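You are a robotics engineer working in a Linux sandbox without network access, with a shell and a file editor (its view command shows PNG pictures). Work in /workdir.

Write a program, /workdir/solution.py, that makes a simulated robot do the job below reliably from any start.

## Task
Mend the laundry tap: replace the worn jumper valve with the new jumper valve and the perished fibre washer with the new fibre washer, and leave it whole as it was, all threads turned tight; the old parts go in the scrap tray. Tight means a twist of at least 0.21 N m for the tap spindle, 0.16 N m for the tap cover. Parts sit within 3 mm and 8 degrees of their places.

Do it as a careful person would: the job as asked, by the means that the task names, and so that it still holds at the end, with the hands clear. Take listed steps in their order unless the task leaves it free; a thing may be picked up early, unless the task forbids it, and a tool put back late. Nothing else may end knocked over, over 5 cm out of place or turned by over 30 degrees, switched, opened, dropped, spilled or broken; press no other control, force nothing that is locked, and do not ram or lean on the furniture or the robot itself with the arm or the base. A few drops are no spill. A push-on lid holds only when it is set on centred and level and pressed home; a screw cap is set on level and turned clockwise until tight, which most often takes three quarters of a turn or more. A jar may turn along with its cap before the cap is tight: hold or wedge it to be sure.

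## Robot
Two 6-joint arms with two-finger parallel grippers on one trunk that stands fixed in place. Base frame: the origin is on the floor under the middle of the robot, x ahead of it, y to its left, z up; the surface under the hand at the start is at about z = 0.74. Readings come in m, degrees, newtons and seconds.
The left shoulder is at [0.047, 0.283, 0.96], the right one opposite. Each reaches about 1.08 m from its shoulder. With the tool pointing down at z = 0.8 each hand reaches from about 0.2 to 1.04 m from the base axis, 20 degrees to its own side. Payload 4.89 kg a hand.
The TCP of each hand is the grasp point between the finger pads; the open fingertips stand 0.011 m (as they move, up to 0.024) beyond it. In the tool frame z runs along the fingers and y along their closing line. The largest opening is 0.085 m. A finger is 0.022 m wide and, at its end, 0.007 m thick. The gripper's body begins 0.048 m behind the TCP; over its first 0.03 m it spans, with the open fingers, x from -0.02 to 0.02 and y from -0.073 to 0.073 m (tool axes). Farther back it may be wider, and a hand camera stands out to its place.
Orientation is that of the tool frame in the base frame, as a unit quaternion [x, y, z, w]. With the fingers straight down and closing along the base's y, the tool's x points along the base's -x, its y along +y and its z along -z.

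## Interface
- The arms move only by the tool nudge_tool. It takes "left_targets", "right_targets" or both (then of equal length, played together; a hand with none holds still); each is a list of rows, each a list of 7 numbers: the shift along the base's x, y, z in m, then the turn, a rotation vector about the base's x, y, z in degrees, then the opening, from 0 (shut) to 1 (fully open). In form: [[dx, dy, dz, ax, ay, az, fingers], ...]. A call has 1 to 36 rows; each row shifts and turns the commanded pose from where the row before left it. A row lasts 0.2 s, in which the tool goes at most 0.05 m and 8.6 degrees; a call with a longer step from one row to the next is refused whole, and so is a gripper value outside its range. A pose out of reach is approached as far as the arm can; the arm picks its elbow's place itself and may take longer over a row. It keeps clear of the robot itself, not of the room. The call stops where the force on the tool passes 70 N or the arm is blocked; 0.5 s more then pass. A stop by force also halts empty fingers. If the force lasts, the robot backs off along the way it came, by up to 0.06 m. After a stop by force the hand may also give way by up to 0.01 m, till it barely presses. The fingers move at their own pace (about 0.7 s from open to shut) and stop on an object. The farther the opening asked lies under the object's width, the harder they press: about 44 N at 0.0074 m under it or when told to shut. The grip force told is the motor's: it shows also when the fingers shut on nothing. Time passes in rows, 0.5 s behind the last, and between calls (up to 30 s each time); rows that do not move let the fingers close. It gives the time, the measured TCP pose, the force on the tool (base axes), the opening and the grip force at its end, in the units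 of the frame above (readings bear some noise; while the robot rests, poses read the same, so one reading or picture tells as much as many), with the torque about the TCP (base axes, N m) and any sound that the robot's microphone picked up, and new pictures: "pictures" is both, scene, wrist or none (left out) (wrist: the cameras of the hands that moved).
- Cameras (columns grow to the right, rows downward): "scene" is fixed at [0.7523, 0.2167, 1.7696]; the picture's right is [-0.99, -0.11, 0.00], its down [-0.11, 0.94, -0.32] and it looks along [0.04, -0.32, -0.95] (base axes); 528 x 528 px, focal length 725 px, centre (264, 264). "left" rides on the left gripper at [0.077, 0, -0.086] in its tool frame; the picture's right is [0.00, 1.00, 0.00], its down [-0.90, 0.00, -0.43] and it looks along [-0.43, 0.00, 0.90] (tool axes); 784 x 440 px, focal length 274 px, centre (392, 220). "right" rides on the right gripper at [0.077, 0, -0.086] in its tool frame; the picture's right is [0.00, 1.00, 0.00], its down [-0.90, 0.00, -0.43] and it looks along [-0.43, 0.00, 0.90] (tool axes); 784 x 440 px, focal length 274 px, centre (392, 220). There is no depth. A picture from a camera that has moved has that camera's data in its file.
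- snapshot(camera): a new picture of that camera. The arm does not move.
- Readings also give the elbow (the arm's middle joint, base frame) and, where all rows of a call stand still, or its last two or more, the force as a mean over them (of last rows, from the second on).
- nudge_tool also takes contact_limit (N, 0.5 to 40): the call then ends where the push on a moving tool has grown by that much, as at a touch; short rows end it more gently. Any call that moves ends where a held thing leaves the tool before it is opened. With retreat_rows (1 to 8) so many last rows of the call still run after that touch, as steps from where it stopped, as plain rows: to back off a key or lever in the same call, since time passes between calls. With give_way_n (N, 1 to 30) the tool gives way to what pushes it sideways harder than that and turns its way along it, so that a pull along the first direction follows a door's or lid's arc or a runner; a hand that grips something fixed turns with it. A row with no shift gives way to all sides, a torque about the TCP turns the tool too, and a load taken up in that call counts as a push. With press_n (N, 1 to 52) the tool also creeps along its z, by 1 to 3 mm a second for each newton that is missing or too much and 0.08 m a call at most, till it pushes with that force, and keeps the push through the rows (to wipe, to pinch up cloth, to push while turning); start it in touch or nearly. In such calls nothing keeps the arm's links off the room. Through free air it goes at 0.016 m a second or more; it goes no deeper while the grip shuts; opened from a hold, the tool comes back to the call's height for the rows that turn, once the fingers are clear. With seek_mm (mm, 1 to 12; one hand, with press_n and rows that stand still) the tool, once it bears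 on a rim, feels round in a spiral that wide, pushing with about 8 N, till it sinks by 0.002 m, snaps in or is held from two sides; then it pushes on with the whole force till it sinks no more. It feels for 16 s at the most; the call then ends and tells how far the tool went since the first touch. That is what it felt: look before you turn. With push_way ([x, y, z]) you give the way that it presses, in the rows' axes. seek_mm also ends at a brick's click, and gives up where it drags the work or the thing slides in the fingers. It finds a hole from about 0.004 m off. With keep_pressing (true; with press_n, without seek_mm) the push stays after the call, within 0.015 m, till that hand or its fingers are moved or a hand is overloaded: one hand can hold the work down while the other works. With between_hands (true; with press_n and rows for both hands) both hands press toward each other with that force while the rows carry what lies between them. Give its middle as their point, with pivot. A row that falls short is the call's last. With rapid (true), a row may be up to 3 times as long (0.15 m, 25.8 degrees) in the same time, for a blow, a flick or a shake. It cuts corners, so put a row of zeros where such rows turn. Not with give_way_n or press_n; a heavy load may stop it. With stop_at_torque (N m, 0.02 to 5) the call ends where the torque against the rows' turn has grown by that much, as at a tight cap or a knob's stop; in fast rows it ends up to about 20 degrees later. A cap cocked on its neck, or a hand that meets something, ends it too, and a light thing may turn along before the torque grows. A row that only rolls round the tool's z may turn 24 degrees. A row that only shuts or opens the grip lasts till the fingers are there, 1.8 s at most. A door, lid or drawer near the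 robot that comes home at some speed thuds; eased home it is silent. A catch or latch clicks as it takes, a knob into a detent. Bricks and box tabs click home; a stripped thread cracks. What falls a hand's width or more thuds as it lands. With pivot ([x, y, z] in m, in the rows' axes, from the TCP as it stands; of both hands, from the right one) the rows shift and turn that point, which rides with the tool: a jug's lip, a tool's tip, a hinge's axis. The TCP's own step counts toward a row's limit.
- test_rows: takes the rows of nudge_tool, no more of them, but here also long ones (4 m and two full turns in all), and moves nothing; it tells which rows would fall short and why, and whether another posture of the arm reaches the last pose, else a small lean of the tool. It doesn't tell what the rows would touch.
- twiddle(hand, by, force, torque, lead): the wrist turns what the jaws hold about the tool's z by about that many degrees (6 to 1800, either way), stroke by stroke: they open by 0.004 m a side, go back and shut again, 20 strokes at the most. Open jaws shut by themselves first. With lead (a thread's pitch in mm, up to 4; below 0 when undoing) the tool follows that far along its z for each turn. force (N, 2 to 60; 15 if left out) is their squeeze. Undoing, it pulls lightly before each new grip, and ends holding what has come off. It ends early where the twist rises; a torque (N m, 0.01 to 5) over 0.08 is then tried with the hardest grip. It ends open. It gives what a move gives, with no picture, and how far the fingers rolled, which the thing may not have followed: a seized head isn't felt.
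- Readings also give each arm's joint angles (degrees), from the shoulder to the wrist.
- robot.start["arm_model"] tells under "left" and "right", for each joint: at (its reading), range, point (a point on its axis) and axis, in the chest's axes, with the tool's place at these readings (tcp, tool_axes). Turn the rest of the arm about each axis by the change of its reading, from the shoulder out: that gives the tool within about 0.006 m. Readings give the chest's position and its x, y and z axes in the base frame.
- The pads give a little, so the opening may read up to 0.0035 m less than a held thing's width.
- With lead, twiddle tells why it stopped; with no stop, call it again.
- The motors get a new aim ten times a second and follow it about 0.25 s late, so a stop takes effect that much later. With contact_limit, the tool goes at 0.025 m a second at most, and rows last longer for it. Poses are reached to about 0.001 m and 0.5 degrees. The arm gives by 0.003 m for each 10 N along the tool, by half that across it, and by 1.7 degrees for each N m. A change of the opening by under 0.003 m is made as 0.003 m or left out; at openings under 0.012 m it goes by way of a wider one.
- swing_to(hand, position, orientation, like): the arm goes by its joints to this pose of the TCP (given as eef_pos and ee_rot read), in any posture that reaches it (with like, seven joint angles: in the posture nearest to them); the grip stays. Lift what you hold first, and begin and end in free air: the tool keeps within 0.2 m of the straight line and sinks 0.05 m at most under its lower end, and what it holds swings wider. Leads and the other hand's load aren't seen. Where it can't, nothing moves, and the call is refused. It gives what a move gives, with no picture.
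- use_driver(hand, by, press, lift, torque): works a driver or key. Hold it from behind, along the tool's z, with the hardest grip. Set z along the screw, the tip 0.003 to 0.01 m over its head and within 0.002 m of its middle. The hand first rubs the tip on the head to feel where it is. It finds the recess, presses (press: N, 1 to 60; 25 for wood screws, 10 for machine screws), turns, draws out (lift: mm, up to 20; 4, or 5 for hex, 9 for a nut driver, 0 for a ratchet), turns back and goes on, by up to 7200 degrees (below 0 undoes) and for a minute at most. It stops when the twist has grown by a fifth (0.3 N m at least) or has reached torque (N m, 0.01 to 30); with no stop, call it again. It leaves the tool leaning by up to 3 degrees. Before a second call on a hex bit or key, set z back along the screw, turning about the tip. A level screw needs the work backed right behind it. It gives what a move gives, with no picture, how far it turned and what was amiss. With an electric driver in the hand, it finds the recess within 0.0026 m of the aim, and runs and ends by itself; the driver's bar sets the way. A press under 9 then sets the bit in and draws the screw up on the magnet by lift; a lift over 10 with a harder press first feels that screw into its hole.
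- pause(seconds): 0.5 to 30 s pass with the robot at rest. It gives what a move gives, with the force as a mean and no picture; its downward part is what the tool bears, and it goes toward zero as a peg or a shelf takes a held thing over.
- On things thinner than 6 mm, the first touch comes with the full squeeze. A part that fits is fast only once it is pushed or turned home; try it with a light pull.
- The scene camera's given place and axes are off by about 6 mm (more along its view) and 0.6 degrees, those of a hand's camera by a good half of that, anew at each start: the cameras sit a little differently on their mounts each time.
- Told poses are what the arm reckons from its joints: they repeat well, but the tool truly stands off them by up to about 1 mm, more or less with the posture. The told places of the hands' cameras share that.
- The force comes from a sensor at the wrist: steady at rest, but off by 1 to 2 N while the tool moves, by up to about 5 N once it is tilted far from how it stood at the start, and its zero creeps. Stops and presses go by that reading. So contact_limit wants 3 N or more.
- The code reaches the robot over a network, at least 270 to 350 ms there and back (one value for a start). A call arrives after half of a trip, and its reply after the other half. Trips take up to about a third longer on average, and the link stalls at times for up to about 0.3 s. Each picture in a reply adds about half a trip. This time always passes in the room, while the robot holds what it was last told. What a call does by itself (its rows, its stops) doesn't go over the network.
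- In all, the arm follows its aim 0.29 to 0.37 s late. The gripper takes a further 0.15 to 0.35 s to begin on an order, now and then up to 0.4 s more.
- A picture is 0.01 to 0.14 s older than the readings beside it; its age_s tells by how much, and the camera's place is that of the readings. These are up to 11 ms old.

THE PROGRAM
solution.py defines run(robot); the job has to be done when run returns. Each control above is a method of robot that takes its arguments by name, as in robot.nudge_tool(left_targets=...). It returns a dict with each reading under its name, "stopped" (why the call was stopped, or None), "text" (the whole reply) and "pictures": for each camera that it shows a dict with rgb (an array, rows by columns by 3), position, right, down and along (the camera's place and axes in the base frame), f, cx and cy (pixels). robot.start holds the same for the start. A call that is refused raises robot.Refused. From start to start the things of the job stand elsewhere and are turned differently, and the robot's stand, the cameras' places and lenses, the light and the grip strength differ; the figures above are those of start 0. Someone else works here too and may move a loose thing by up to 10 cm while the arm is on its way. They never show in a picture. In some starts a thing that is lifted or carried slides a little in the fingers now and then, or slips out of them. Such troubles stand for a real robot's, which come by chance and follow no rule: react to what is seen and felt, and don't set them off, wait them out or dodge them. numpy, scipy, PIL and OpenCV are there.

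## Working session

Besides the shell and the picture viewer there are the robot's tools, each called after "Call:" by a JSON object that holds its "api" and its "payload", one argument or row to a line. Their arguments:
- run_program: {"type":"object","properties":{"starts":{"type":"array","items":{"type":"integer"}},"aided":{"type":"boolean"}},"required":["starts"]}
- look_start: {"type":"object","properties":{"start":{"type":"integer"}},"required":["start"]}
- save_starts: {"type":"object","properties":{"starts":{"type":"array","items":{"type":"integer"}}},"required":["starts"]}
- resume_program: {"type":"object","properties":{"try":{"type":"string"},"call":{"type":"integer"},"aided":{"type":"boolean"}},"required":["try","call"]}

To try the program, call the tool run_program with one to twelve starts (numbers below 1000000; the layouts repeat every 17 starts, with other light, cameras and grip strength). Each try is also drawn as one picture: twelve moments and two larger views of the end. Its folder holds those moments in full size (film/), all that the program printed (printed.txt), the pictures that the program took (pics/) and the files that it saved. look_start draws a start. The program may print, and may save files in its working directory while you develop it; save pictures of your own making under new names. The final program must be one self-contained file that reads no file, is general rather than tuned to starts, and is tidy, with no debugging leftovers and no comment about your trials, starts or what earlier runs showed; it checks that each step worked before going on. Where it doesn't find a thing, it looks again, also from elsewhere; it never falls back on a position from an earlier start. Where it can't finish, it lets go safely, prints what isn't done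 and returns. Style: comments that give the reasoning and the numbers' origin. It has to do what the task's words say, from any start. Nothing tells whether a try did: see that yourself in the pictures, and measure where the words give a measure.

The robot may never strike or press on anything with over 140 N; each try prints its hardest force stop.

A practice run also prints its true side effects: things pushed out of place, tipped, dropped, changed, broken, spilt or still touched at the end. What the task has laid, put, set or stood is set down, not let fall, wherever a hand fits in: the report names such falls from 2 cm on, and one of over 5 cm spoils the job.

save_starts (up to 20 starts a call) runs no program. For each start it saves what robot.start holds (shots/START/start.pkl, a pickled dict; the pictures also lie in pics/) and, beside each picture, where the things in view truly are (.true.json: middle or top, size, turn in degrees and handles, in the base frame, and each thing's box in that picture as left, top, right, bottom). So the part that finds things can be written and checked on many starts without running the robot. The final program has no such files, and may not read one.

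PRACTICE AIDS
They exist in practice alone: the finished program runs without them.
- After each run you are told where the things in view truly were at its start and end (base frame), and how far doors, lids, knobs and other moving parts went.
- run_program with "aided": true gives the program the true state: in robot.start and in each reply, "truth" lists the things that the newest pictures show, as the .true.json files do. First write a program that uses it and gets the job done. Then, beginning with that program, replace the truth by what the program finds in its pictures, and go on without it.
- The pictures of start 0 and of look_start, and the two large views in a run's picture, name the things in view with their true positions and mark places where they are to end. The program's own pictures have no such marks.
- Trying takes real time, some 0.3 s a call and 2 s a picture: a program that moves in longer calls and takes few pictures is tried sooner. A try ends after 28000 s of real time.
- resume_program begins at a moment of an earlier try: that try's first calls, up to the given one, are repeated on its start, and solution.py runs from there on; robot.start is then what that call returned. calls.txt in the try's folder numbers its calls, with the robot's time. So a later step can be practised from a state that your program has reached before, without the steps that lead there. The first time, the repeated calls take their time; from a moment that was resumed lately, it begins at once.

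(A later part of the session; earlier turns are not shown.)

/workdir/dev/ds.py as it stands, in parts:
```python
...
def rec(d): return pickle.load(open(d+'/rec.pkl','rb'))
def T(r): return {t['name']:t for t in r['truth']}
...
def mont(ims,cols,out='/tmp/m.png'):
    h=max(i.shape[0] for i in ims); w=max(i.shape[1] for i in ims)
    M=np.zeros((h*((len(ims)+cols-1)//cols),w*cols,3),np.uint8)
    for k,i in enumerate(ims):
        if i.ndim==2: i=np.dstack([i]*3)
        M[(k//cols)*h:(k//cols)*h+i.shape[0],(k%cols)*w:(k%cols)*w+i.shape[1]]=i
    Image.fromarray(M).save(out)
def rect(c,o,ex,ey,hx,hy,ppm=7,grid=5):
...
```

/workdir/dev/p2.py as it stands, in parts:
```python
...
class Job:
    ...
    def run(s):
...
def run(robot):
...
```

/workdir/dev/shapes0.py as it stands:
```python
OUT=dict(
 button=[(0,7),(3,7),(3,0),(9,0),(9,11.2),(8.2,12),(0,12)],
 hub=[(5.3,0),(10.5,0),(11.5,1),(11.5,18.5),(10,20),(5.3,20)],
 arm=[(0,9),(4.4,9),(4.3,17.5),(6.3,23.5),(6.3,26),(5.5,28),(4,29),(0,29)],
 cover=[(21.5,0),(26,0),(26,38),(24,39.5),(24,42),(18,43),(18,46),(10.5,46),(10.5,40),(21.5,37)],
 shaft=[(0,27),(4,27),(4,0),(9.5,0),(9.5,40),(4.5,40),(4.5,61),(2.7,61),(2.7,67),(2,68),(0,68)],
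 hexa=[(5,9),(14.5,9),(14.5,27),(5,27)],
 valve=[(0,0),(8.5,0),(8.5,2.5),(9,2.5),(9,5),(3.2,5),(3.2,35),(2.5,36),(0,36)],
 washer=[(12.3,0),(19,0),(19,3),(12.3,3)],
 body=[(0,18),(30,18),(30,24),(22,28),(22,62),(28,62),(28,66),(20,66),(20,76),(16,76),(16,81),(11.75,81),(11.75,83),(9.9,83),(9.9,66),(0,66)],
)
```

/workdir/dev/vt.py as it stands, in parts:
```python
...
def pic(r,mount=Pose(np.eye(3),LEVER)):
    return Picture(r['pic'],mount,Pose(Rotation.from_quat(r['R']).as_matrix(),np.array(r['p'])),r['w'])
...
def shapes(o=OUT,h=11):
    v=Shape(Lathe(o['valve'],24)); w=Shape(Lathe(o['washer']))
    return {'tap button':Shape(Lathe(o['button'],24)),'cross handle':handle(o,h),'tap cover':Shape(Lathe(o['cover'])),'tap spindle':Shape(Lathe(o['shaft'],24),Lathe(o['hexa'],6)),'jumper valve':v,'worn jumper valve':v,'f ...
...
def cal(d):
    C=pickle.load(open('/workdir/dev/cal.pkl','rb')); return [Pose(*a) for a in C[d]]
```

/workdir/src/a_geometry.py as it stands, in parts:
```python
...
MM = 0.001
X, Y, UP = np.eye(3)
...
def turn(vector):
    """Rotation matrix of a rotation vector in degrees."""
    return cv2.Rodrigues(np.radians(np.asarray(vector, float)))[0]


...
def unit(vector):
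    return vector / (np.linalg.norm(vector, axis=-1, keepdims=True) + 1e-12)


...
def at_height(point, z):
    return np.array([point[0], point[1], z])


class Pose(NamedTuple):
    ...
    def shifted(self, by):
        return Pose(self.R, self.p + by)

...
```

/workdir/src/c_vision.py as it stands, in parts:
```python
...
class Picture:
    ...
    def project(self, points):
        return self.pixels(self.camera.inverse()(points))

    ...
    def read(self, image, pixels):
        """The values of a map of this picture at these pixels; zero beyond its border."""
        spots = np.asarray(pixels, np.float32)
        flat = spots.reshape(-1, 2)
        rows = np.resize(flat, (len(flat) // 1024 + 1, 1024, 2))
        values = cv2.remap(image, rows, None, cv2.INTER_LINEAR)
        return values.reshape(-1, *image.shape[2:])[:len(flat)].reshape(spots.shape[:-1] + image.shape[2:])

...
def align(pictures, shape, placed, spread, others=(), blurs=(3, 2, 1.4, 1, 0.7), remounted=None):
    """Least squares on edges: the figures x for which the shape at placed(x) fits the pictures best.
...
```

```bash
cd /workdir && cat dev/p1.py
```

```text
"""Aided prototype: mechanics only, true places from the aid."""
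import numpy as np, json
from scipy.spatial.transform import Rotation as Rot
DOWN = Rot.from_quat([0,1,0,0]); UP=np.array([0,0,1.0])
def down(yaw=0.0): return Rot.from_euler('z',yaw,degrees=True)*DOWN
def tip_beyond(w): return float(np.interp(w,[0,.018,.029,.038,.052,.058,.07,.085],[.0243,.024,.0235,.0225,.0205,.019,.016,.011]))
class Fail(Exception): pass
class Hand:
    def __init__(s,robot,side):
        s.robot,s.side,s.reply=robot,side,robot.start; s.width=0.085; s.yaw=0.0
    def __getitem__(s,k): return s.reply[s.side+'_'+k]
    @property
    def p(s): return np.array(s['eef_pos'])
    @property
    def R(s): return Rot.from_quat(s['ee_rot'])
    def myaw(s):
        x=s.R.apply([-1,0,0]); return np.degrees(np.arctan2(x[1],x[0]))
    def log(s,tag=''):
        ex=[l for l in s.reply['text'].split('\n') if not l.startswith(('left','right','chest','time','stopped','pictures'))]
        print('%6.1f'%s.reply['time_s'],tag,s['eef_pos'],'yaw %.1f'%s.myaw(),'F',s['force'],'Tz',s['wrist_torque'][2],'w',s['opening'],s['grasp_force'],(s.reply['stopped'] or '')[:90],ex or '')
    def row(s,d=(0,0,0),turn=0.0): return [*map(float,d),0.0,0.0,float(turn),float(np.clip(s.width/0.085,0,1))]
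    def send(s,rows,**kw):
        while rows:
            s.reply=s.robot.nudge_tool(**{s.side+'_targets':rows[:36]},**kw)
            s.yaw+=sum(r[5] for r in rows[:36]); rows=rows[36:]
            if s.reply['stopped']:
                s.yaw=s.myaw(); return False
        return True
    def path(s,*stops,step=0.045,**kw):
        p,yaw,rows=s.p,s.yaw,[]
        for q,y in stops:
            q=np.array(q,float); y=yaw if y is None else y
            L=np.linalg.norm(q-p); n=int(max(1,np.ceil(L/step))); a=np.clip(y-yaw,-8.4*n,8.4*n); b=y-yaw-a; m=int(np.ceil(abs(b)/23.5))
            rows+=[s.row((0,0,0),b/max(m,1))]*m+[s.row((q-p)/n,a/n)]*n; p,yaw=q,y
        return s.send(rows+[s.row()],**kw)
    def trim(s,q,tol=0.0004,n=3):
        for _ in range(n):
            e=np.array(q)-s.p
            if np.linalg.norm(e[:2])<tol and abs(e[2])<0.0008: break
            s.send([s.row(e)])
    def jaws(s,w): s.width=w; s.send([s.row()])
    def touch(s,depth,limit=4,step=0.004):
        n=int(np.ceil(depth/step)); return not s.send([s.row(-UP*depth/n)]*n,contact_limit=limit)
    def seek(s,press,mm=3):
        s.send([s.row()],press_n=press,seek_mm=mm); s.log('seek')
PARTS={ # foot above mat, height, width, tcp above foot
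 'tap button':(0.136,0.012,0.018,0.0255),'cross handle':(0.116,0.020,0.058,0.021),'tap cover':(0.066,0.046,0.052,0.035),
 'tap spindle':(0.075,0.068,0.029,0.0355),'worn jumper valve':(0.066,0.036,0.0064,0.0445),'jumper valve':(0.066,0.036,0.0064,0.0445),
 'perished fibre washer':(0.0807,0.003,0.038,0.018),'fibre washer':(0.0807,0.003,0.038,0.018)}
class Job:
    def __init__(s,robot):
        s.robot=robot; s.h=Hand(robot,'right'); s.T={}; s.take(robot.start); s.n=0; s.z0=0.749; s.high=s.z0+0.19; s.rec=[]
    def take(s,r):
        for t in r['truth']:
            o=s.T.get(t['name'])
            if o and 'centre' in t and t['name']!=getattr(s,'held',None) and np.linalg.norm(np.array(o['centre'])-t['centre'])>0.006: print('   MOVED',t['name'],o['centre'],'->',t['centre'],t.get('tilt'),'t',s.h.reply['time_s'])
            s.T[t['name']]=t
    def look(s,tag,cam='right'):
        r=s.robot.snapshot(camera=cam); s.take(r); p=r['pictures'][cam]
        s.rec.append(dict(tag=tag,pic=p,truth=r['truth'],p=s.h.p,R=s.h['ee_rot'],w=s.h['opening'],t=s.h.reply['time_s'])); return r
    def xy(s,n): return np.array(s.T[n]['centre'][:2])
    def at(s,xy,z): return np.array([xy[0],xy[1],z])
    def travel(s,xy,z,yaw):
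        h=s.h; top=max(s.high,z)
        ok=h.path((s.at(h.p,max(top,h.p[2])),None),(s.at(xy,top),yaw),(s.at(xy,z),yaw))
        if not ok: h.log('TRAVEL STOP')
        return ok
    def inhand(s,name,tag):
        s.look(tag+' '+name); t=s.T[name]; d=np.array(t['centre'])-s.h.p; d[2]+=PARTS[name][3]-PARTS[name][1]/2
        d=down(s.h.yaw).inv().apply(d)*1000
        bad=np.abs(d).max()>1.7 or t['tilt']>2
        print('      ',tag,name,np.round(d,1),'tilt',t['tilt'],'SLID' if bad else '')
        if s.h['grasp_force']<10 or s.h['opening']<PARTS[name][2]-0.004 or np.abs(d).max()>25:
            s.h.log('LOST'); s.robot.pause(seconds=2); s.look('lost '+name); s.look('lost '+name,'scene'); print('   LOST',s.T[name]); return False
        return True
    def spot(s,name):
        tap=s.tap; best=None; r=max(PARTS[name][2]/2,0.017)
        obs=[(s.xy('jumper valve'),0.012),(s.xy('fibre washer'),0.02)]+[(p,q) for p,q in s.parked]
        tr=s.T['scrap tray']; a=np.radians(tr['yaw']); u=np.array([np.cos(a),np.sin(a)]); v=np.array([-u[1],u[0]])
        for dx in np.arange(-0.30,0.05,0.01):
            for dy in np.arange(-0.11,0.08,0.01):
                p=tap+[dx,dy]; q=p-tr['centre'][:2]
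                c=[np.linalg.norm(p-o)-ro-r for o,ro in obs]
                c.append(np.hypot(max(abs(q@u)-0.045,0),max(abs(q@v)-0.06,0))-r)
                c.append(np.hypot(max(abs(dx)-0.075,0),max(abs(dy)-0.055,0))-r+0.01)
                c.append(np.hypot(dx,dy)-0.08)
                sc=min(min(c),0.035)-0.02*np.hypot(dx,2*(dy+0.01))
                if best is None or sc>best[0]: best=(sc,p)
        s.parked.append((best[1],r)); print('   spot',name,np.round(best[1]-tap,3),round(best[0],3)); return best[1]
    def park(s,name,xy,floor=None,yaw=0,extra=0.0):
        h=s.h; foot,H,w,g=PARTS[name]; floor=floor or s.z0
        h.path((s.at(h.p,s.high),None)); 
        if not s.inhand(name,'lifted'): return False
        s.travel(xy,floor+max(g,tip_beyond(w))+0.008+extra,yaw)
        if not s.inhand(name,'arrived'): return False
        h.touch(0.016+extra); h.log('set '+name)
        h.width=w+0.012; h.send([h.row()]); h.path((s.at(h.p,floor+H+0.024+0.012),None)); s.held=None; s.T.pop(name); s.look('parked '+name); print('      ',s.T.get(name))
        return True
    def fetch(s,name):
        h=s.h; foot,H,w,g=PARTS[name]; h.width=w+0.02
        for k in range(4):
            xy=s.xy(name); z=s.T[name]['foot_top_z'][0]; yaw=0
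            if name=='tap spindle': yaw=(s.T[name]['yaw']-90+30)%60-30
            if name=='cross handle': yaw=(s.T[name]['yaw']+45)%90-45
            s.travel(xy,z+H+0.024+0.015,yaw); s.look('hover '+name)
            if np.linalg.norm(s.xy(name)-xy)<0.004: break
        if s.T[name]['tilt']>10: raise Fail('lying '+name)
        if 'washer' in name and z<s.z0+0.006: g=0.023
        q=s.at(s.xy(name),z+g); h.path((q,None),step=0.02); h.trim(q); h.jaws(0); h.log('got '+name); s.held=name; s.inhand(name,'gripped')
        h.path((s.at(h.p,s.high),None))
        return s.inhand(name,'lifted')
    def grip_at_tap(s,name,yaw,lift=0.0):
        h=s.h; foot,H,w,g=PARTS[name]; h.width=w+0.016
        s.travel(s.tap,s.z0+foot+H+0.024+0.012,0); s.look('tap before '+name)
        s.tap=s.xy('tap body')-[0.019,0] if 'tap body' in s.T and 0 else s.tap
        q=s.at(s.tap,s.z0+foot+g+lift); h.path((s.at(q,h.p[2]),yaw),(q,yaw),step=0.025); h.trim(q); h.jaws(0); h.log('grip '+name); s.held=name; s.inhand(name,'gripped')
    def undo(s,name):
        h=s.h; foot,H,w,g=PARTS[name]; s.grip_at_tap(name,-150)
        for k in range(8):
            z=h.p[2]
            first=[h.row(turn=8)]*3 if k==0 else [h.row(turn=24)]
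            h.send(first+[h.row(UP*(0.001 if i<2 else 0)+UP*0.0015*23/360,23) for i in range(12)]); h.log('undo %d'%k)
            if h['force'][2]>-3.0 and k>0:
                z1=h.p[2]; h.send([h.row(UP*0.003)]); h.log('pull')
                if h['force'][2]>-3.0 and h.p[2]>z1+0.002: return
            q=s.at(s.tap,h.p[2]); h.width=w+(0.012 if 'spindle' in name else 0.008)
            h.send([h.row(),h.row(-UP*0.002)]+[h.row(turn=(-150-h.yaw)/13)]*13); h.trim(q); h.jaws(0)
        raise Fail('undo')
    def screw(s,name):
        h=s.h; foot,H,w,g=PARTS[name]; yaw0=h.yaw
        for k in range(9):
            h.width=w+(0.012 if 'spindle' in name else 0.008)
            z=s.z0+foot+g+0.006-k*0.00125 if k<5 else h.p[2]
            q=s.at(s.tap,z)
            n=int(np.ceil(abs(yaw0-h.yaw)/23.5))
            h.send([h.row()]+[h.row((0,0,0),(yaw0-h.yaw)/max(n,1))]*n+[h.row(q-h.p)]); h.trim(q); h.jaws(0); h.log('regrip')
            d=23.08 if k<4 else 12; n=int(round(300/d))
            h.send([h.row(-UP*(0.001 if i<(3 if k==0 else 1) else 0)-UP*0.0015*d/360,-d) for i in range(n)],stop_at_torque=0.15); h.log('screw %d'%k)
            if h.reply['stopped']: break
        tr=[]
        for i in range(30):
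            h.send([h.row(turn=-(2.5 if 'cover' in name else 1.5))]); tr.append((round(float(h.myaw()),1),h['wrist_torque'][2]))
            if h['wrist_torque'][2]>0.45: break
        print('   tighten',tr); h.log('tight'); h.jaws(w+0.014); h.path((s.at(h.p,s.z0+0.143+0.036),None),(s.at(h.p,s.z0+0.143+0.036),0)); s.look('after '+name); print('      ',s.T[name],s.T.get('tap body')); s.held=None
    def put(s,name,entry,yaw=0):
        h=s.h; foot,H,w,g=PARTS[name]
        q=s.at(s.tap,s.z0+entry+g+0.004); s.travel(s.tap,q[2],yaw); h.trim(q)
        if not s.inhand(name,'arrived'): return None
        goal=s.z0+foot+g+(0.006 if name in('tap spindle','tap cover') else 0)
        for k in range(3):
            h.touch(h.p[2]-goal+0.004); h.log('in %.4f'%(h.p[2]-goal))
            if h.p[2]-goal<(0.003 if name!='jumper valve' else 0.011) or 'washer' in name or 'button' in name: break
            h.seek(8)
            if h.p[2]-goal<0.003: break
        return h.p[2]-goal
    def run(s):
        h=s.h; L=Hand(s.robot,'left'); s.parked=[]
        s.look('start','scene')
        L.path(([0.45,0.36,1.15],None)); h.reply=L.reply; s.look('clear','scene')
        s.tap=s.xy('tap button')
        h.path((s.at(h.p,max(h.p[2],1.07)),None),(s.at(s.tap+[-0.17,-0.02],1.07),None),(s.at(s.tap+[-0.17,-0.02],1.0),None)); s.look('survey')
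        h.path((s.at(s.tap+[-0.02,-0.02],1.0),None)); s.look('survey')
        h.width=0.05
        for yaw,dz in [(0,0.04),(-150,0.04),(-75,0.07),(75,0.07),(150,0.04)]:
            off=down(yaw).apply([-0.03 if dz>0.05 else 0,0,0])
            h.path((s.at(s.tap+off[:2],0.897+dz),yaw)); s.look('calib')
        h.width=0; h.path((s.at(s.tap,0.897+0.034),0)); h.touch(0.02); h.log('touch button')
        h.path((h.p+UP*0.012,None))
        s.grip_at_tap('tap button',0)
        fs=[]; z=h.p[2]
        for i in range(12):
            h.send([h.row(UP*(0.003 if i==0 else 0.001))]); fs.append((round(float(h.p[2]-z)*1000,1),h['force'][2]))
            if h.p[2]>z+0.003: break
        print('   pull',fs)
        if h['force'][2]<-8: raise Fail('tap lifts')
        def keep(name,xy,**kw):
            for k in range(3):
                if s.park(name,xy,**kw): return
                h.width=0.05; h.path((s.at(h.p,s.high+0.03),None)); s.held=None; s.look('lost '+name)
                if 'worn' not in name and 'perished' not in name: return
                if not s.fetch(name): continue
        keep('tap button',s.spot('tap button'))
        s.grip_at_tap('cross handle',0); keep('cross handle',s.spot('cross handle'))
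        s.undo('tap cover'); keep('tap cover',s.spot('tap cover'))
        s.undo('tap spindle'); keep('tap spindle',s.spot('tap spindle'))
        def tray(k):
            t=s.T['scrap tray']; a=np.radians(t['yaw']+90); return s.xy('scrap tray')+k*np.array([np.cos(a),np.sin(a)])
        s.grip_at_tap('worn jumper valve',0); keep('worn jumper valve',tray(0.032),floor=s.z0+0.004)
        s.grip_at_tap('perished fibre washer',0); keep('perished fibre washer',tray(-0.018),floor=s.z0+0.004,yaw=(s.T['scrap tray']['yaw']+180)%180-90)
        def fit(name,entry,yaw=0):
            for k in range(3):
                if not s.fetch(name): s.held=None; continue
                y=yaw
                if name=='tap spindle' or name=='tap cover': y=150
                r=s.put(name,entry,y)
                if r is not None: return r
                s.held=None
            raise Fail('fit '+name)
        def leave(name,top):
            h.jaws(PARTS[name][2]+0.012); h.path((s.at(h.p,s.z0+top+0.036),None)); s.look('after '+name); s.held=None; print('      ',s.T[name])
        fit('jumper valve',0.083); leave('jumper valve',0.102)
        fit('fibre washer',0.102); z=s.z0+0.0807+0.018
        for yaw in (90,0):
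            h.width=0.047; h.send([h.row()]); h.path((s.at(s.tap,z),yaw)); h.trim(s.at(s.tap,z),0.0003); h.jaws(0.0385); h.log('centre')
        leave('fibre washer',0.102)
        fit('tap spindle',0.102); s.screw('tap spindle')
        fit('tap cover',0.143); s.screw('tap cover')
        fit('cross handle',0.143); leave('cross handle',0.143)
        fit('tap button',0.143); h.seek(12)
        fs=[]
        for i in range(12):
            h.send([h.row(-UP*0.002)]); fs.append((float(h.p[2]),h['force'][2]))
            if h['force'][2]>42 or 'click' in h.reply['text']: break
        print('   press',fs); h.log()
        h.send([h.row(UP*0.008)]); leave('tap button',0.148)
        h.width=0; h.send([h.row()]); h.touch(0.02); h.log('touch button'); h.path((h.p+UP*0.05,None))
def run(robot):
    import sys; so=sys.stdout; sys.stdout=open('log.txt','w',buffering=1)
    j=Job(robot)
    try: j.run(); print('DONE')
    except Fail as e: print('FAIL',e)
    finally:
        import pickle; pickle.dump(j.rec,open('rec.pkl','wb'))
        sys.stdout.close(); sys.stdout=so; print(open('log.txt').read()[-100:])
```

```bash
cd /workdir && grep -h SLID runs/02[345]*/log.txt | awk '{$1=$1};1' | head -70; python - <<'E'
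exec(open('dev/vt.py').read())
R=rec('runs/024_start107')
print([r['tag'] for r in R])
for r in R:
    if r['tag']=='survey':
        for t in r['truth']: print(t)
        break
R=rec('runs/025_start121')
print([r['tag'] for r in R])
r=[r for r in R if r['tag'].startswith('close')][0]
for t in r['truth']: print(t)
E
```

```text
lifted tap spindle [-0.4 -0.2 2.1] tilt 0 SLID
arrived tap spindle [-0.2 0.1 1.8] tilt 0 SLID
gripped fibre washer [-0.1 -0.8 -0.4] tilt 3 SLID
lifted fibre washer [-0.2 -0.6 -0.6] tilt 3 SLID
arrived fibre washer [-0.1 -0.5 -0.2] tilt 3 SLID
lifted fibre washer [-1.4 0.2 -6. ] tilt 1 SLID
arrived fibre washer [-0.6 0.3 -6.2] tilt 1 SLID
gripped worn jumper valve [ 0.1 -1.8 0.1] tilt 0 SLID
arrived perished fibre washer [-1.8 0.2 -0.5] tilt 0 SLID
lifted tap cover [0.1 0.3 2.5] tilt 0 SLID
arrived tap cover [ 0.4 -0.4 2.6] tilt 0 SLID
lifted tap spindle [ -7. -56.3 153.1] tilt 90 SLID
gripped worn jumper valve [-6.3 8.2 -3.1] tilt 44 SLID
lifted worn jumper valve [-5.5 4.8 75.8] tilt 36 SLID
lifted tap cover [-0.2 -1.2 3.1] tilt 0 SLID
arrived tap cover [0.8 1.2 1.9] tilt 0 SLID
gripped fibre washer [-0.8 0.4 -0.5] tilt 3 SLID
lifted fibre washer [-0.6 0.2 -0.6] tilt 3 SLID
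arrived fibre washer [-0.7 0.7 -0.6] tilt 3 SLID
arrived tap spindle [-2.5 0.1 0.5] tilt 1 SLID
lifted tap cover [ 0.5 0.1 83.3] tilt 0 SLID
gripped tap spindle [-4.4 -0.2 32. ] tilt 0 SLID
arrived tap button [ 0.2 -0.1 -1.8] tilt 0 SLID
lifted tap spindle [ -42. -200.4 73.8] tilt 0 SLID
gripped tap spindle [-3.6 -0.1 27.2] tilt 0 SLID
['start', 'clear', 'survey', 'survey', 'calib', 'calib', 'calib', 'calib', 'calib', 'tap before tap button', 'gripped tap button', 'lifted tap button', 'arrived tap button', 'parked tap button', 'tap before cross handle', 'gripped cross handle', 'lifted cross handle', 'arrived cross handle', 'parked cross handle', 'tap before tap cover', 'gripped tap cover', 'lifted tap cover', 'arrived tap cover', 'parked tap cover', 'tap before tap spindle', 'gripped tap spindle', 'lifted tap spindle', 'arrived tap spindle', 'parked tap spindle', 'tap before worn jumper valve', 'gripped worn jumper valve', 'lifted worn jumper valve', 'arrived worn jumper valve', 'parked worn jumper valve', 'tap before perished fibre washer', 'gripped perished fibre washer', 'lifted perished fibre washer', 'arrived perished fibre washer', 'parked perished fibre washer', 'hover jumper valve', 'gripped jumper valve', 'lifted jumper valve', 'arrived jumper valve', 'after jumper valve', 'hover fibre washer', 'gripped fibre washer', 'lifted fibre washer', 'arrived fibre washer', 'after fibre washer', 'hover tap spindle', 'gripped tap spindle', 'lifted tap spindle', 'arrived tap spindle', 'after tap spindle', 'hover tap cover', 'gripped tap cover', 'lifted tap cover', 'arrived tap cover', 'after tap cover', 'hover cross handle', 'gripped cross handle', 'lifted cross handle', 'arrived cross handle', 'after cross handle', 'hover tap button', 'gripped tap button', 'lifted tap button',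 'arrived tap button', 'after tap button']
{'name': 'jumper valve', 'centre': [0.666, -0.131, 0.767], 'size': [0.018, 0.018, 0.036], 'yaw': -4.0, 'tilt': 0, 'foot_top_z': [0.749, 0.785]}
{'name': 'fibre washer', 'centre': [0.555, -0.068, 0.76], 'size': [0.038, 0.038, 0.003], 'yaw': -180.0, 'tilt': 0, 'foot_top_z': [0.759, 0.762]}
{'name': 'cross handle', 'centre': [0.82, -0.118, 0.875], 'size': [0.058, 0.058, 0.02], 'yaw': -180.0, 'tilt': 0, 'foot_top_z': [0.865, 0.885]}
{'name': 'tap cover', 'centre': [0.82, -0.118, 0.838], 'size': [0.052, 0.052, 0.046], 'yaw': 180.0, 'tilt': 0, 'foot_top_z': [0.815, 0.861]}
{'name': 'tap button', 'centre': [0.82, -0.118, 0.891], 'size': [0.018, 0.018, 0.012], 'yaw': -180.0, 'tilt': 0, 'foot_top_z': [0.885, 0.897]}
{'name': 'tap scrap', 'top': [0.645, -0.246, 0.753], 'size': [0.084, 0.114], 'yaw': 117.0}
{'name': 'scrap tray', 'centre': [0.645, -0.246, 0.76], 'size': [0.09, 0.12, 0.022], 'yaw': 117.0, 'tilt': 0, 'foot_top_z': [0.749, 0.771]}
{'name': 'tap body', 'centre': [0.839, -0.118, 0.79], 'size': [0.188, 0.11, 0.083], 'yaw': 180.0, 'tilt': 0, 'foot_top_z': [0.749, 0.832]}
{'name': 'tap board', 'centre': [0.82, -0.143, 0.753], 'size': [0.64, 0.28, 0.027], 'yaw': 180.0, 'tilt': 0, 'foot_top_z': [0.74, 0.767]}
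{'name': 'apricot towel', 'centre': [0.364, -0.12, 0.759], 'corners': [[0.454, -0.034, 0.747], [0.271, -0.038, 0.747], [0.271, -0.222, 0.762], [0.456, -0.222, 0.747]], 'top_z': 0.792, 'own_corners': [[0.454, -0.034, 0.747], [0.271, -0.038, 0.747], [0.283, -0.215, 0.792], [0.456, -0.222, 0.747]], 'lies_open': 0.3}
{'name': 'towel basket', 'centre': [0.365, -0.128, 0.757], 'size': [0.2, 0.2, 0.035], 'yaw': -180.0, 'tilt': 0, 'foot_top_z': [0.74, 0.775]}
{'name': 'tap leaflet', 'centre': [0.825, -0.443, 0.873], 'size': [0.42, 0.193, 0.265], 'yaw': 176.0, 'tilt': 0, 'foot_top_z': [0.74, 1.005]}
['start', 'clear', 'survey0', 'survey0', 'survey0', 'survey0', 'survey0', 'survey0', 'survey0', 'survey0 scene', 'calib', 'calib', 'calib', 'calib', 'calib', 'calib', 'calib', 'tap before tap button', 'gripped tap button', 'held tap button', 'heldtilt tap button', 'dropped tap button', 'tap before cross handle', 'gripped cross handle', 'held cross handle', 'heldtilt cross handle', 'dropped cross handle', 'tap before tap cover', 'gripped tap cover', 'held tap cover', 'heldtilt tap cover', 'dropped tap cover', 'tap before tap spindle', 'gripped tap spindle', 'held tap spindle', 'heldtilt tap spindle', 'dropped tap spindle', 'tap before worn jumper valve', 'gripped worn jumper valve', 'held worn jumper valve', 'heldtilt worn jumper valve', 'dropped worn jumper valve', 'tap before perished fibre washer', 'gripped perished fibre washer', 'held perished fibre washer', 'heldtilt perished fibre washer', 'dropped perished fibre washer', 'hover jumper valve', 'gripped jumper valve', 'lifted jumper valve', 'held jumper valve', 'heldtilt jumper valve', 'dropped jumper valve', 'hover fibre washer', 'gripped fibre washer', 'lifted fibre washer', 'held fibre washer', 'heldtilt fibre washer', 'dropped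 fibre washer', 'survey1', 'survey1', 'survey1', 'survey1', 'survey1', 'survey1', 'survey1', 'survey1 scene', 'close tap button', 'close tap button', 'close tap button', 'close cross handle', 'close cross handle', 'close cross handle', 'close tap cover', 'close tap cover', 'close tap cover', 'close tap spindle', 'close tap spindle', 'close tap spindle', 'close worn jumper valve', 'close worn jumper valve', 'close worn jumper valve', 'close perished fibre washer', 'close perished fibre washer', 'close perished fibre washer', 'close jumper valve', 'close jumper valve', 'close jumper valve', 'close fibre washer', 'close fibre washer', 'close fibre washer']
{'name': 'jumper valve', 'centre': [0.706, -0.256, 0.755], 'size': [0.018, 0.018, 0.036], 'yaw': -115.0, 'tilt': 101, 'foot_top_z': [0.741, 0.77]}
{'name': 'fibre washer', 'centre': [0.652, -0.139, 0.75], 'size': [0.038, 0.038, 0.003], 'yaw': -170.0, 'tilt': 0, 'foot_top_z': [0.749, 0.752]}
{'name': 'cross handle', 'centre': [0.663, -0.222, 0.759], 'size': [0.058, 0.058, 0.02], 'yaw': 137.0, 'tilt': 0, 'foot_top_z': [0.749, 0.769]}
{'name': 'tap spindle', 'centre': [0.654, -0.252, 0.767], 'size': [0.029, 0.033, 0.068], 'yaw': 121.0, 'tilt': 85, 'foot_top_z': [0.747, 0.788]}
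{'name': 'tap cover', 'centre': [0.667, -0.069, 0.775], 'size': [0.052, 0.052, 0.046], 'yaw': 112.0, 'tilt': 90, 'foot_top_z': [0.739, 0.811]}
{'name': 'tap button', 'centre': [0.67, -0.265, 0.758], 'size': [0.018, 0.018, 0.012], 'yaw': -160.0, 'tilt': 86, 'foot_top_z': [0.746, 0.77]}
{'name': 'worn jumper valve', 'centre': [0.638, -0.192, 0.755], 'size': [0.018, 0.018, 0.036], 'yaw': 82.0, 'tilt': 101, 'foot_top_z': [0.741, 0.769]}
{'name': 'perished fibre washer', 'centre': [0.627, -0.222, 0.75], 'size': [0.038, 0.038, 0.003], 'yaw': 60.0, 'tilt': 180, 'foot_top_z': [0.749, 0.752]}
{'name': 'tap scrap', 'top': [0.559, -0.226, 0.753], 'size': [0.084, 0.114], 'yaw': 163.0}
{'name': 'scrap tray', 'centre': [0.559, -0.226, 0.76], 'size': [0.09, 0.12, 0.022], 'yaw': 163.0, 'tilt': 0, 'foot_top_z': [0.749, 0.771]}
{'name': 'tap board', 'centre': [0.82, -0.193, 0.753], 'size': [0.64, 0.28, 0.027], 'yaw': -180.0, 'tilt': 0, 'foot_top_z': [0.74, 0.767]}
{'name': 'tap body', 'centre': [0.839, -0.168, 0.79], 'size': [0.188, 0.11, 0.083], 'yaw': -180.0, 'tilt': 0, 'foot_top_z': [0.749, 0.832]}
{'name': 'tap leaflet', 'centre': [0.748, -0.527, 0.873], 'size': [0.42, 0.193, 0.265], 'yaw': 163.0, 'tilt': 0, 'foot_top_z': [0.74, 1.005]}
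{'name': 'towel basket', 'centre': [0.365, -0.178, 0.757], 'size': [0.2, 0.2, 0.035], 'yaw': -180.0, 'tilt': 0, 'foot_top_z': [0.74, 0.775]}
{'name': 'apricot towel', 'centre': [0.364, -0.17, 0.759], 'corners': [[0.454, -0.084, 0.747], [0.271, -0.088, 0.747], [0.271, -0.272, 0.762], [0.456, -0.272, 0.747]], 'top_z': 0.792, 'own_corners': [[0.454, -0.084, 0.747], [0.271, -0.088, 0.747], [0.283, -0.265, 0.792], [0.456, -0.272, 0.747]], 'lies_open': 0.3}
```

```bash
cd /workdir && cat > dev/tomo.py <<'E'
exec(open('dev/vt.py').read())
runs=sorted(glob.glob('runs/024_*'))
H={'tap button':12,'cross handle':20,'tap cover':46,'tap spindle':68,'jumper valve':36,'worn jumper valve':36,'fibre washer':3,'perished fibre washer':3}
jobs={'tap cover':(30,-3,50),'tap spindle':(20,-3,72),'tap button':(13,-3,16),'cross handle':(16,-3,24),'jumper valve':(13,-3,40),'fibre washer':(23,-4,8),'tap body':(36,10,90)}
acc={k:[0,0,0] for k in jobs}
for d in runs:
    R=rec(d); m,tap=cal(d)[:2]
    tb=T([r for r in R if r['tag']=='calib'][0])['tap button']['centre']; off=np.append(tap.p[:2]-tb[:2],0)
    for r in R:
        if not (r['tag'].startswith(('parked','hover','tap before','after')) ): continue
        t=T(r); p=None
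        for name,(rm,zl,zh) in jobs.items():
            if name=='tap body':
                if r['tag'] not in('tap before worn jumper valve','tap before perished fibre washer','after jumper valve','arrived jumper valve'): continue
                o=tap.p.copy()
            else:
                if name not in t or t[name]['tilt']>0 or not r['tag'].endswith(name) or (name=='jumper valve' and 'worn' in r['tag']) or 'perished' in r['tag']: continue
                if r['tag'].startswith(('tap before','after')): 
                    if name in('jumper valve','fibre washer','tap spindle'): continue
                o=np.array(t[name]['centre'])+off; o[2]=t[name]['foot_top_z'][0]
            p=p or pic(r,m)
            rr,zz=np.meshgrid(np.arange(0,rm,0.25),np.arange(zl,zh,0.25))
            b=np.arctan2(*(p.camera.p-o)[1::-1])
            if name!='tap body':
                S=shapes()[name]; P0=Pose(turn(t[name]['yaw']*UP),o)
                x=align([p],S,lambda x:P0.shifted([x[0]*MM,x[1]*MM,0]),[1,1],blurs=(1.4,1,0.7)); o=o+[x[0]*MM,x[1]*MM,0]
            for a in np.radians(np.arange(-80,81,10)):
                u=np.array([np.cos(b+a),np.sin(b+a),0]); tn=np.cross(UP,u)
                P=o+(rr[...,None]*u+zz[...,None]*UP)*MM
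                px=p.project(P); run=unit(p.project(P+tn*MM)-px); gx,gy=(p.read(s,px) for s in p.slope)
                ac=((gx*run[...,1:]-gy*run[...,:1])**2).mean(-1); al=((gx*run[...,:1]+gy*run[...,1:])**2).mean(-1)
                f=p.read(p.free,px)>0
                acc[name][0]+=f*np.sqrt(np.maximum(ac-2*al,0)); acc[name][1]+=f
ims=[]
for name,(rm,zl,zh) in jobs.items():
    a=acc[name][0]/np.maximum(acc[name][1],1); a=(a/a.max())**0.7*255
    im=cv2.cvtColor(cv2.resize(a[::-1].astype(np.uint8),None,fx=2.5,fy=2.5,interpolation=cv2.INTER_CUBIC),cv2.COLOR_GRAY2RGB)
    key={'tap cover':['cover'],'tap spindle':['shaft','hexa'],'tap button':['button'],'cross handle':['hub'],'jumper valve':['valve'],'fibre washer':['washer'],'tap body':['body']}[name]
    for k in key:
        for r_,z_ in OUT[k]: cv2.circle(im,(int(r_*10),int((zh-z_)*10)),2,(255,0,0),-1)
    for x in range(0,rm,5):
        for z in range(0,zh,5): im[int((zh-z)*10)-1:int((zh-z)*10)+1,x*10:x*10+2]=(0,255,0)
    ims.append(np.pad(im,((0,800-im.shape[0]),(0,6),(0,0))))
Image.fromarray(np.hstack(ims)).save('/tmp/m.png')
E
time python dev/tomo.py
```

```text
real	0m21.190s
user	0m20.677s
sys	0m0.664s
```

View /tmp/m.png

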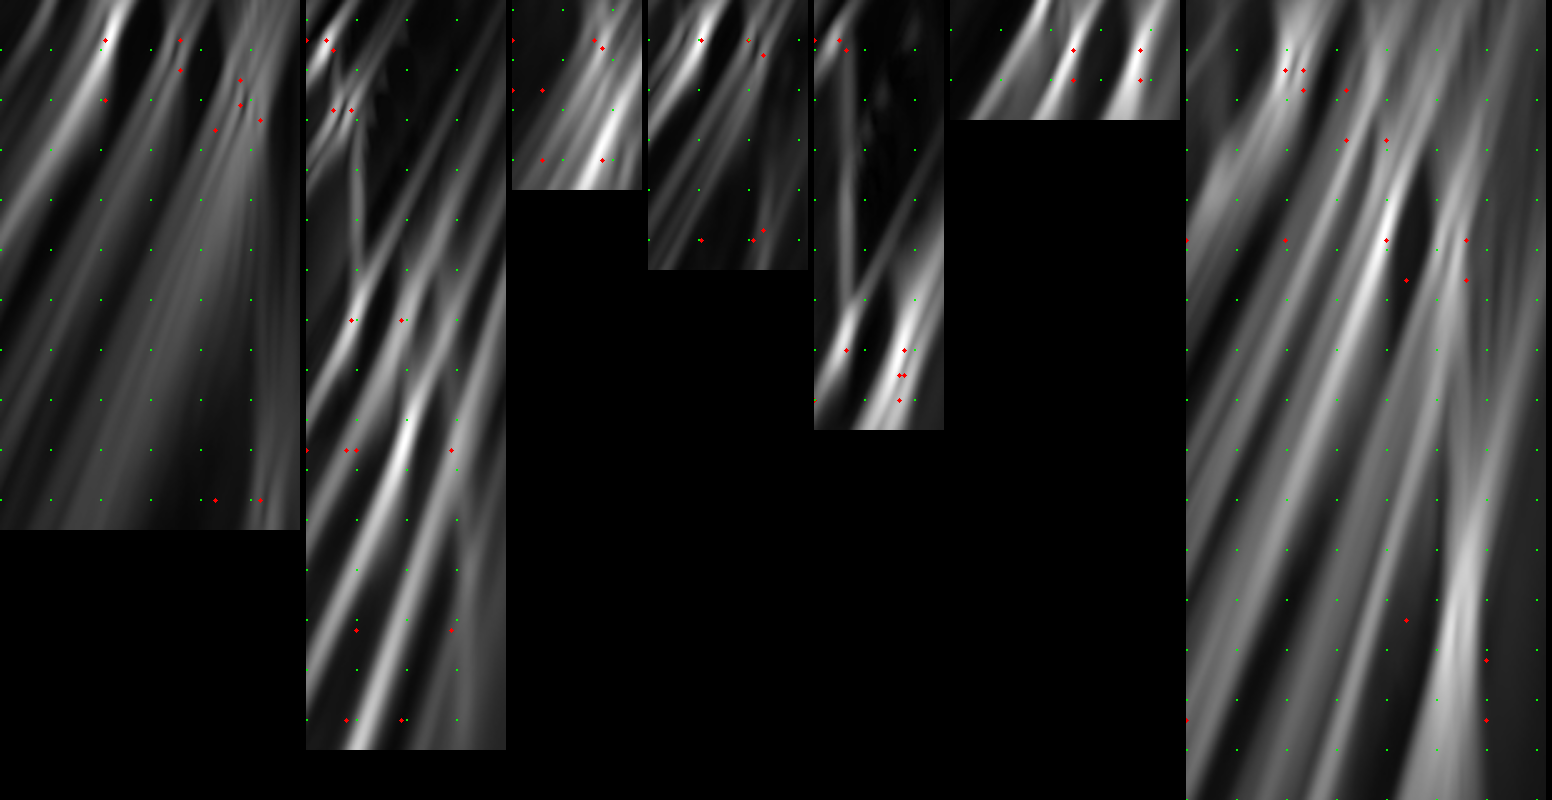

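```bash
cd /workdir && python - <<'E'
exec(open('dev/vt.py').read())
R=rec('runs/025_start122')
print([(i,r['tag']) for i,r in enumerate(R)])
ims=[]
for r in R:
    if r['tag'].startswith('side'):
        c=r['pic']; print(r['tag'],np.round(c['position'],3),np.round(c['along'],2))
        o=np.array([0.82,T(R[0]).get('tap button',{}).get('centre',[0,-0.118])[1],0.749+0.075]); 
        v=unit(at_height(o-c['position'],0)); ex=np.cross(v,UP)
        ims.append(rect(c,o,ex,UP,36,78,ppm=5))
mont(ims[:8],4)
E
```

```text
[(0, 'start'), (1, 'clear'), (2, 'survey0'), (3, 'survey0'), (4, 'survey0'), (5, 'survey0'), (6, 'survey0'), (7, 'survey0'), (8, 'survey0'), (9, 'survey0 scene'), (10, 'calib'), (11, 'calib'), (12, 'calib'), (13, 'calib'), (14, 'calib'), (15, 'calib'), (16, 'calib'), (17, 'hand 0 0.085'), (18, 'hand 0 0.040'), (19, 'hand 0 0.000'), (20, 'hand 90 0.085'), (21, 'hand 90 0.040'), (22, 'hand 90 0.000'), (23, 'tap before tap button'), (24, 'gripped tap button'), (25, 'side tap button'), (26, 'sideR tap button'), (27, 'below tap button'), (28, 'lifted tap button'), (29, 'arrived tap button'), (30, 'parked tap button'), (31, 'tap before cross handle'), (32, 'gripped cross handle'), (33, 'side cross handle'), (34, 'sideR cross handle'), (35, 'below cross handle'), (36, 'lifted cross handle'), (37, 'arrived cross handle'), (38, 'parked cross handle'), (39, 'tap before tap cover'), (40, 'gripped tap cover'), (41, 'side tap cover'), (42, 'sideR tap cover'), (43, 'below tap cover'), (44, 'lifted tap cover'), (45, 'arrived tap cover'), (46, 'parked tap cover'), (47, 'tap before tap spindle'), (48, 'gripped tap spindle'), (49, 'side tap spindle'), (50, 'sideR tap spindle'), (51, 'below tap spindle'), (52, 'lifted tap spindle'), (53, 'lost tap spindle'), (54, 'lost tap spindle'),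 (55, 'tap before worn jumper valve'), (56, 'gripped worn jumper valve')]
side tap button [0.619 0.04  1.061] [ 0.   -0.9  -0.43]
sideR tap button [ 0.62  -0.127  1.164] [-0.    0.43 -0.9 ]
side cross handle [0.619 0.04  1.061] [ 0.   -0.9  -0.43]
sideR cross handle [ 0.62  -0.126  1.156] [ 0.01  0.43 -0.9 ]
side tap cover [0.619 0.04  1.061] [ 0.   -0.9  -0.43]
sideR tap cover [ 0.62  -0.127  1.158] [ 0.    0.43 -0.9 ]
side tap spindle [0.619 0.04  1.06 ] [ 0.   -0.9  -0.43]
sideR tap spindle [ 0.887 -0.157  1.11 ] [-0.37  0.22 -0.9 ]
```

View /tmp/m.png

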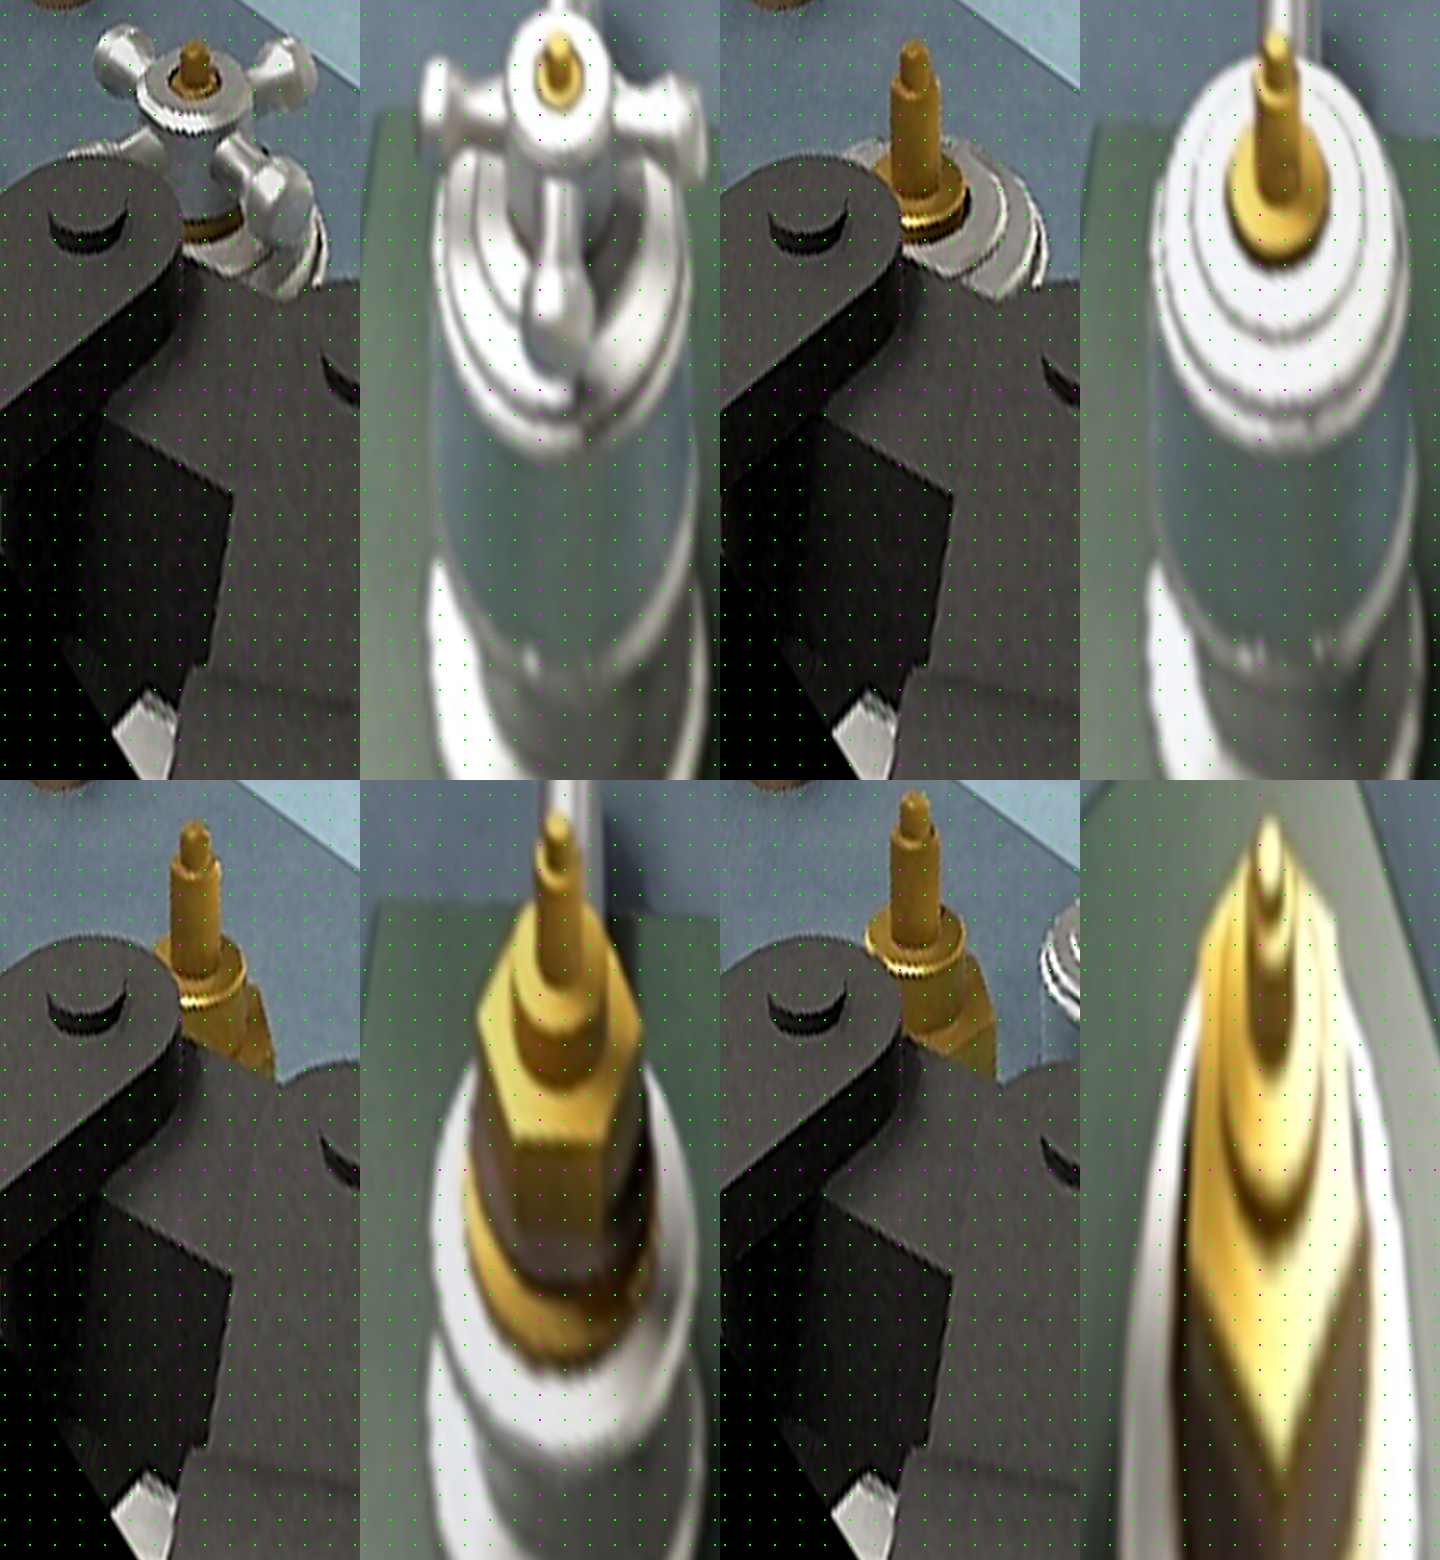

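```bash
cd /workdir && python - <<'E'
exec(open('dev/vt.py').read())
R=rec('runs/025_start122')
ims=[]
for r in R:
    if r['tag'].startswith(('side ','below ')):
        c=r['pic']; name=r['tag'].split(' ',1)[1]; t=T(r).get(name)
        if t is None: continue
        o=np.array(t['centre']); print(r['tag'],np.round(np.array(c['position'])-o,3),t['foot_top_z'],t['yaw'])
        o[2]=t['foot_top_z'][0]+0.03
        v=unit(at_height(o-c['position'],0)); ex=np.cross(v,UP)
        ims.append(rect(c,o,ex,UP,32,42,ppm=6))
mont(ims[0::2]+ims[1::2],4)
E
```

```text
side tap button [0.    0.09  0.001] [1.054, 1.066] -90.0
below tap button [-0.002  0.104  0.   ] [1.049, 1.071] -90.0
side cross handle [-0.001  0.09   0.002] [1.049, 1.069] -90.0
below cross handle [-0.001  0.11   0.001] [1.031, 1.09] -90.0
side tap cover [-0.001  0.09   0.001] [1.036, 1.083] -179.0
below tap cover [-0.002  0.11   0.001] [1.025, 1.095] -179.0
side tap spindle [-0.201  0.158  0.196] [0.83, 0.898] -117.0
below tap spindle [-0.201  0.158  0.196] [0.83, 0.898] -117.0
```

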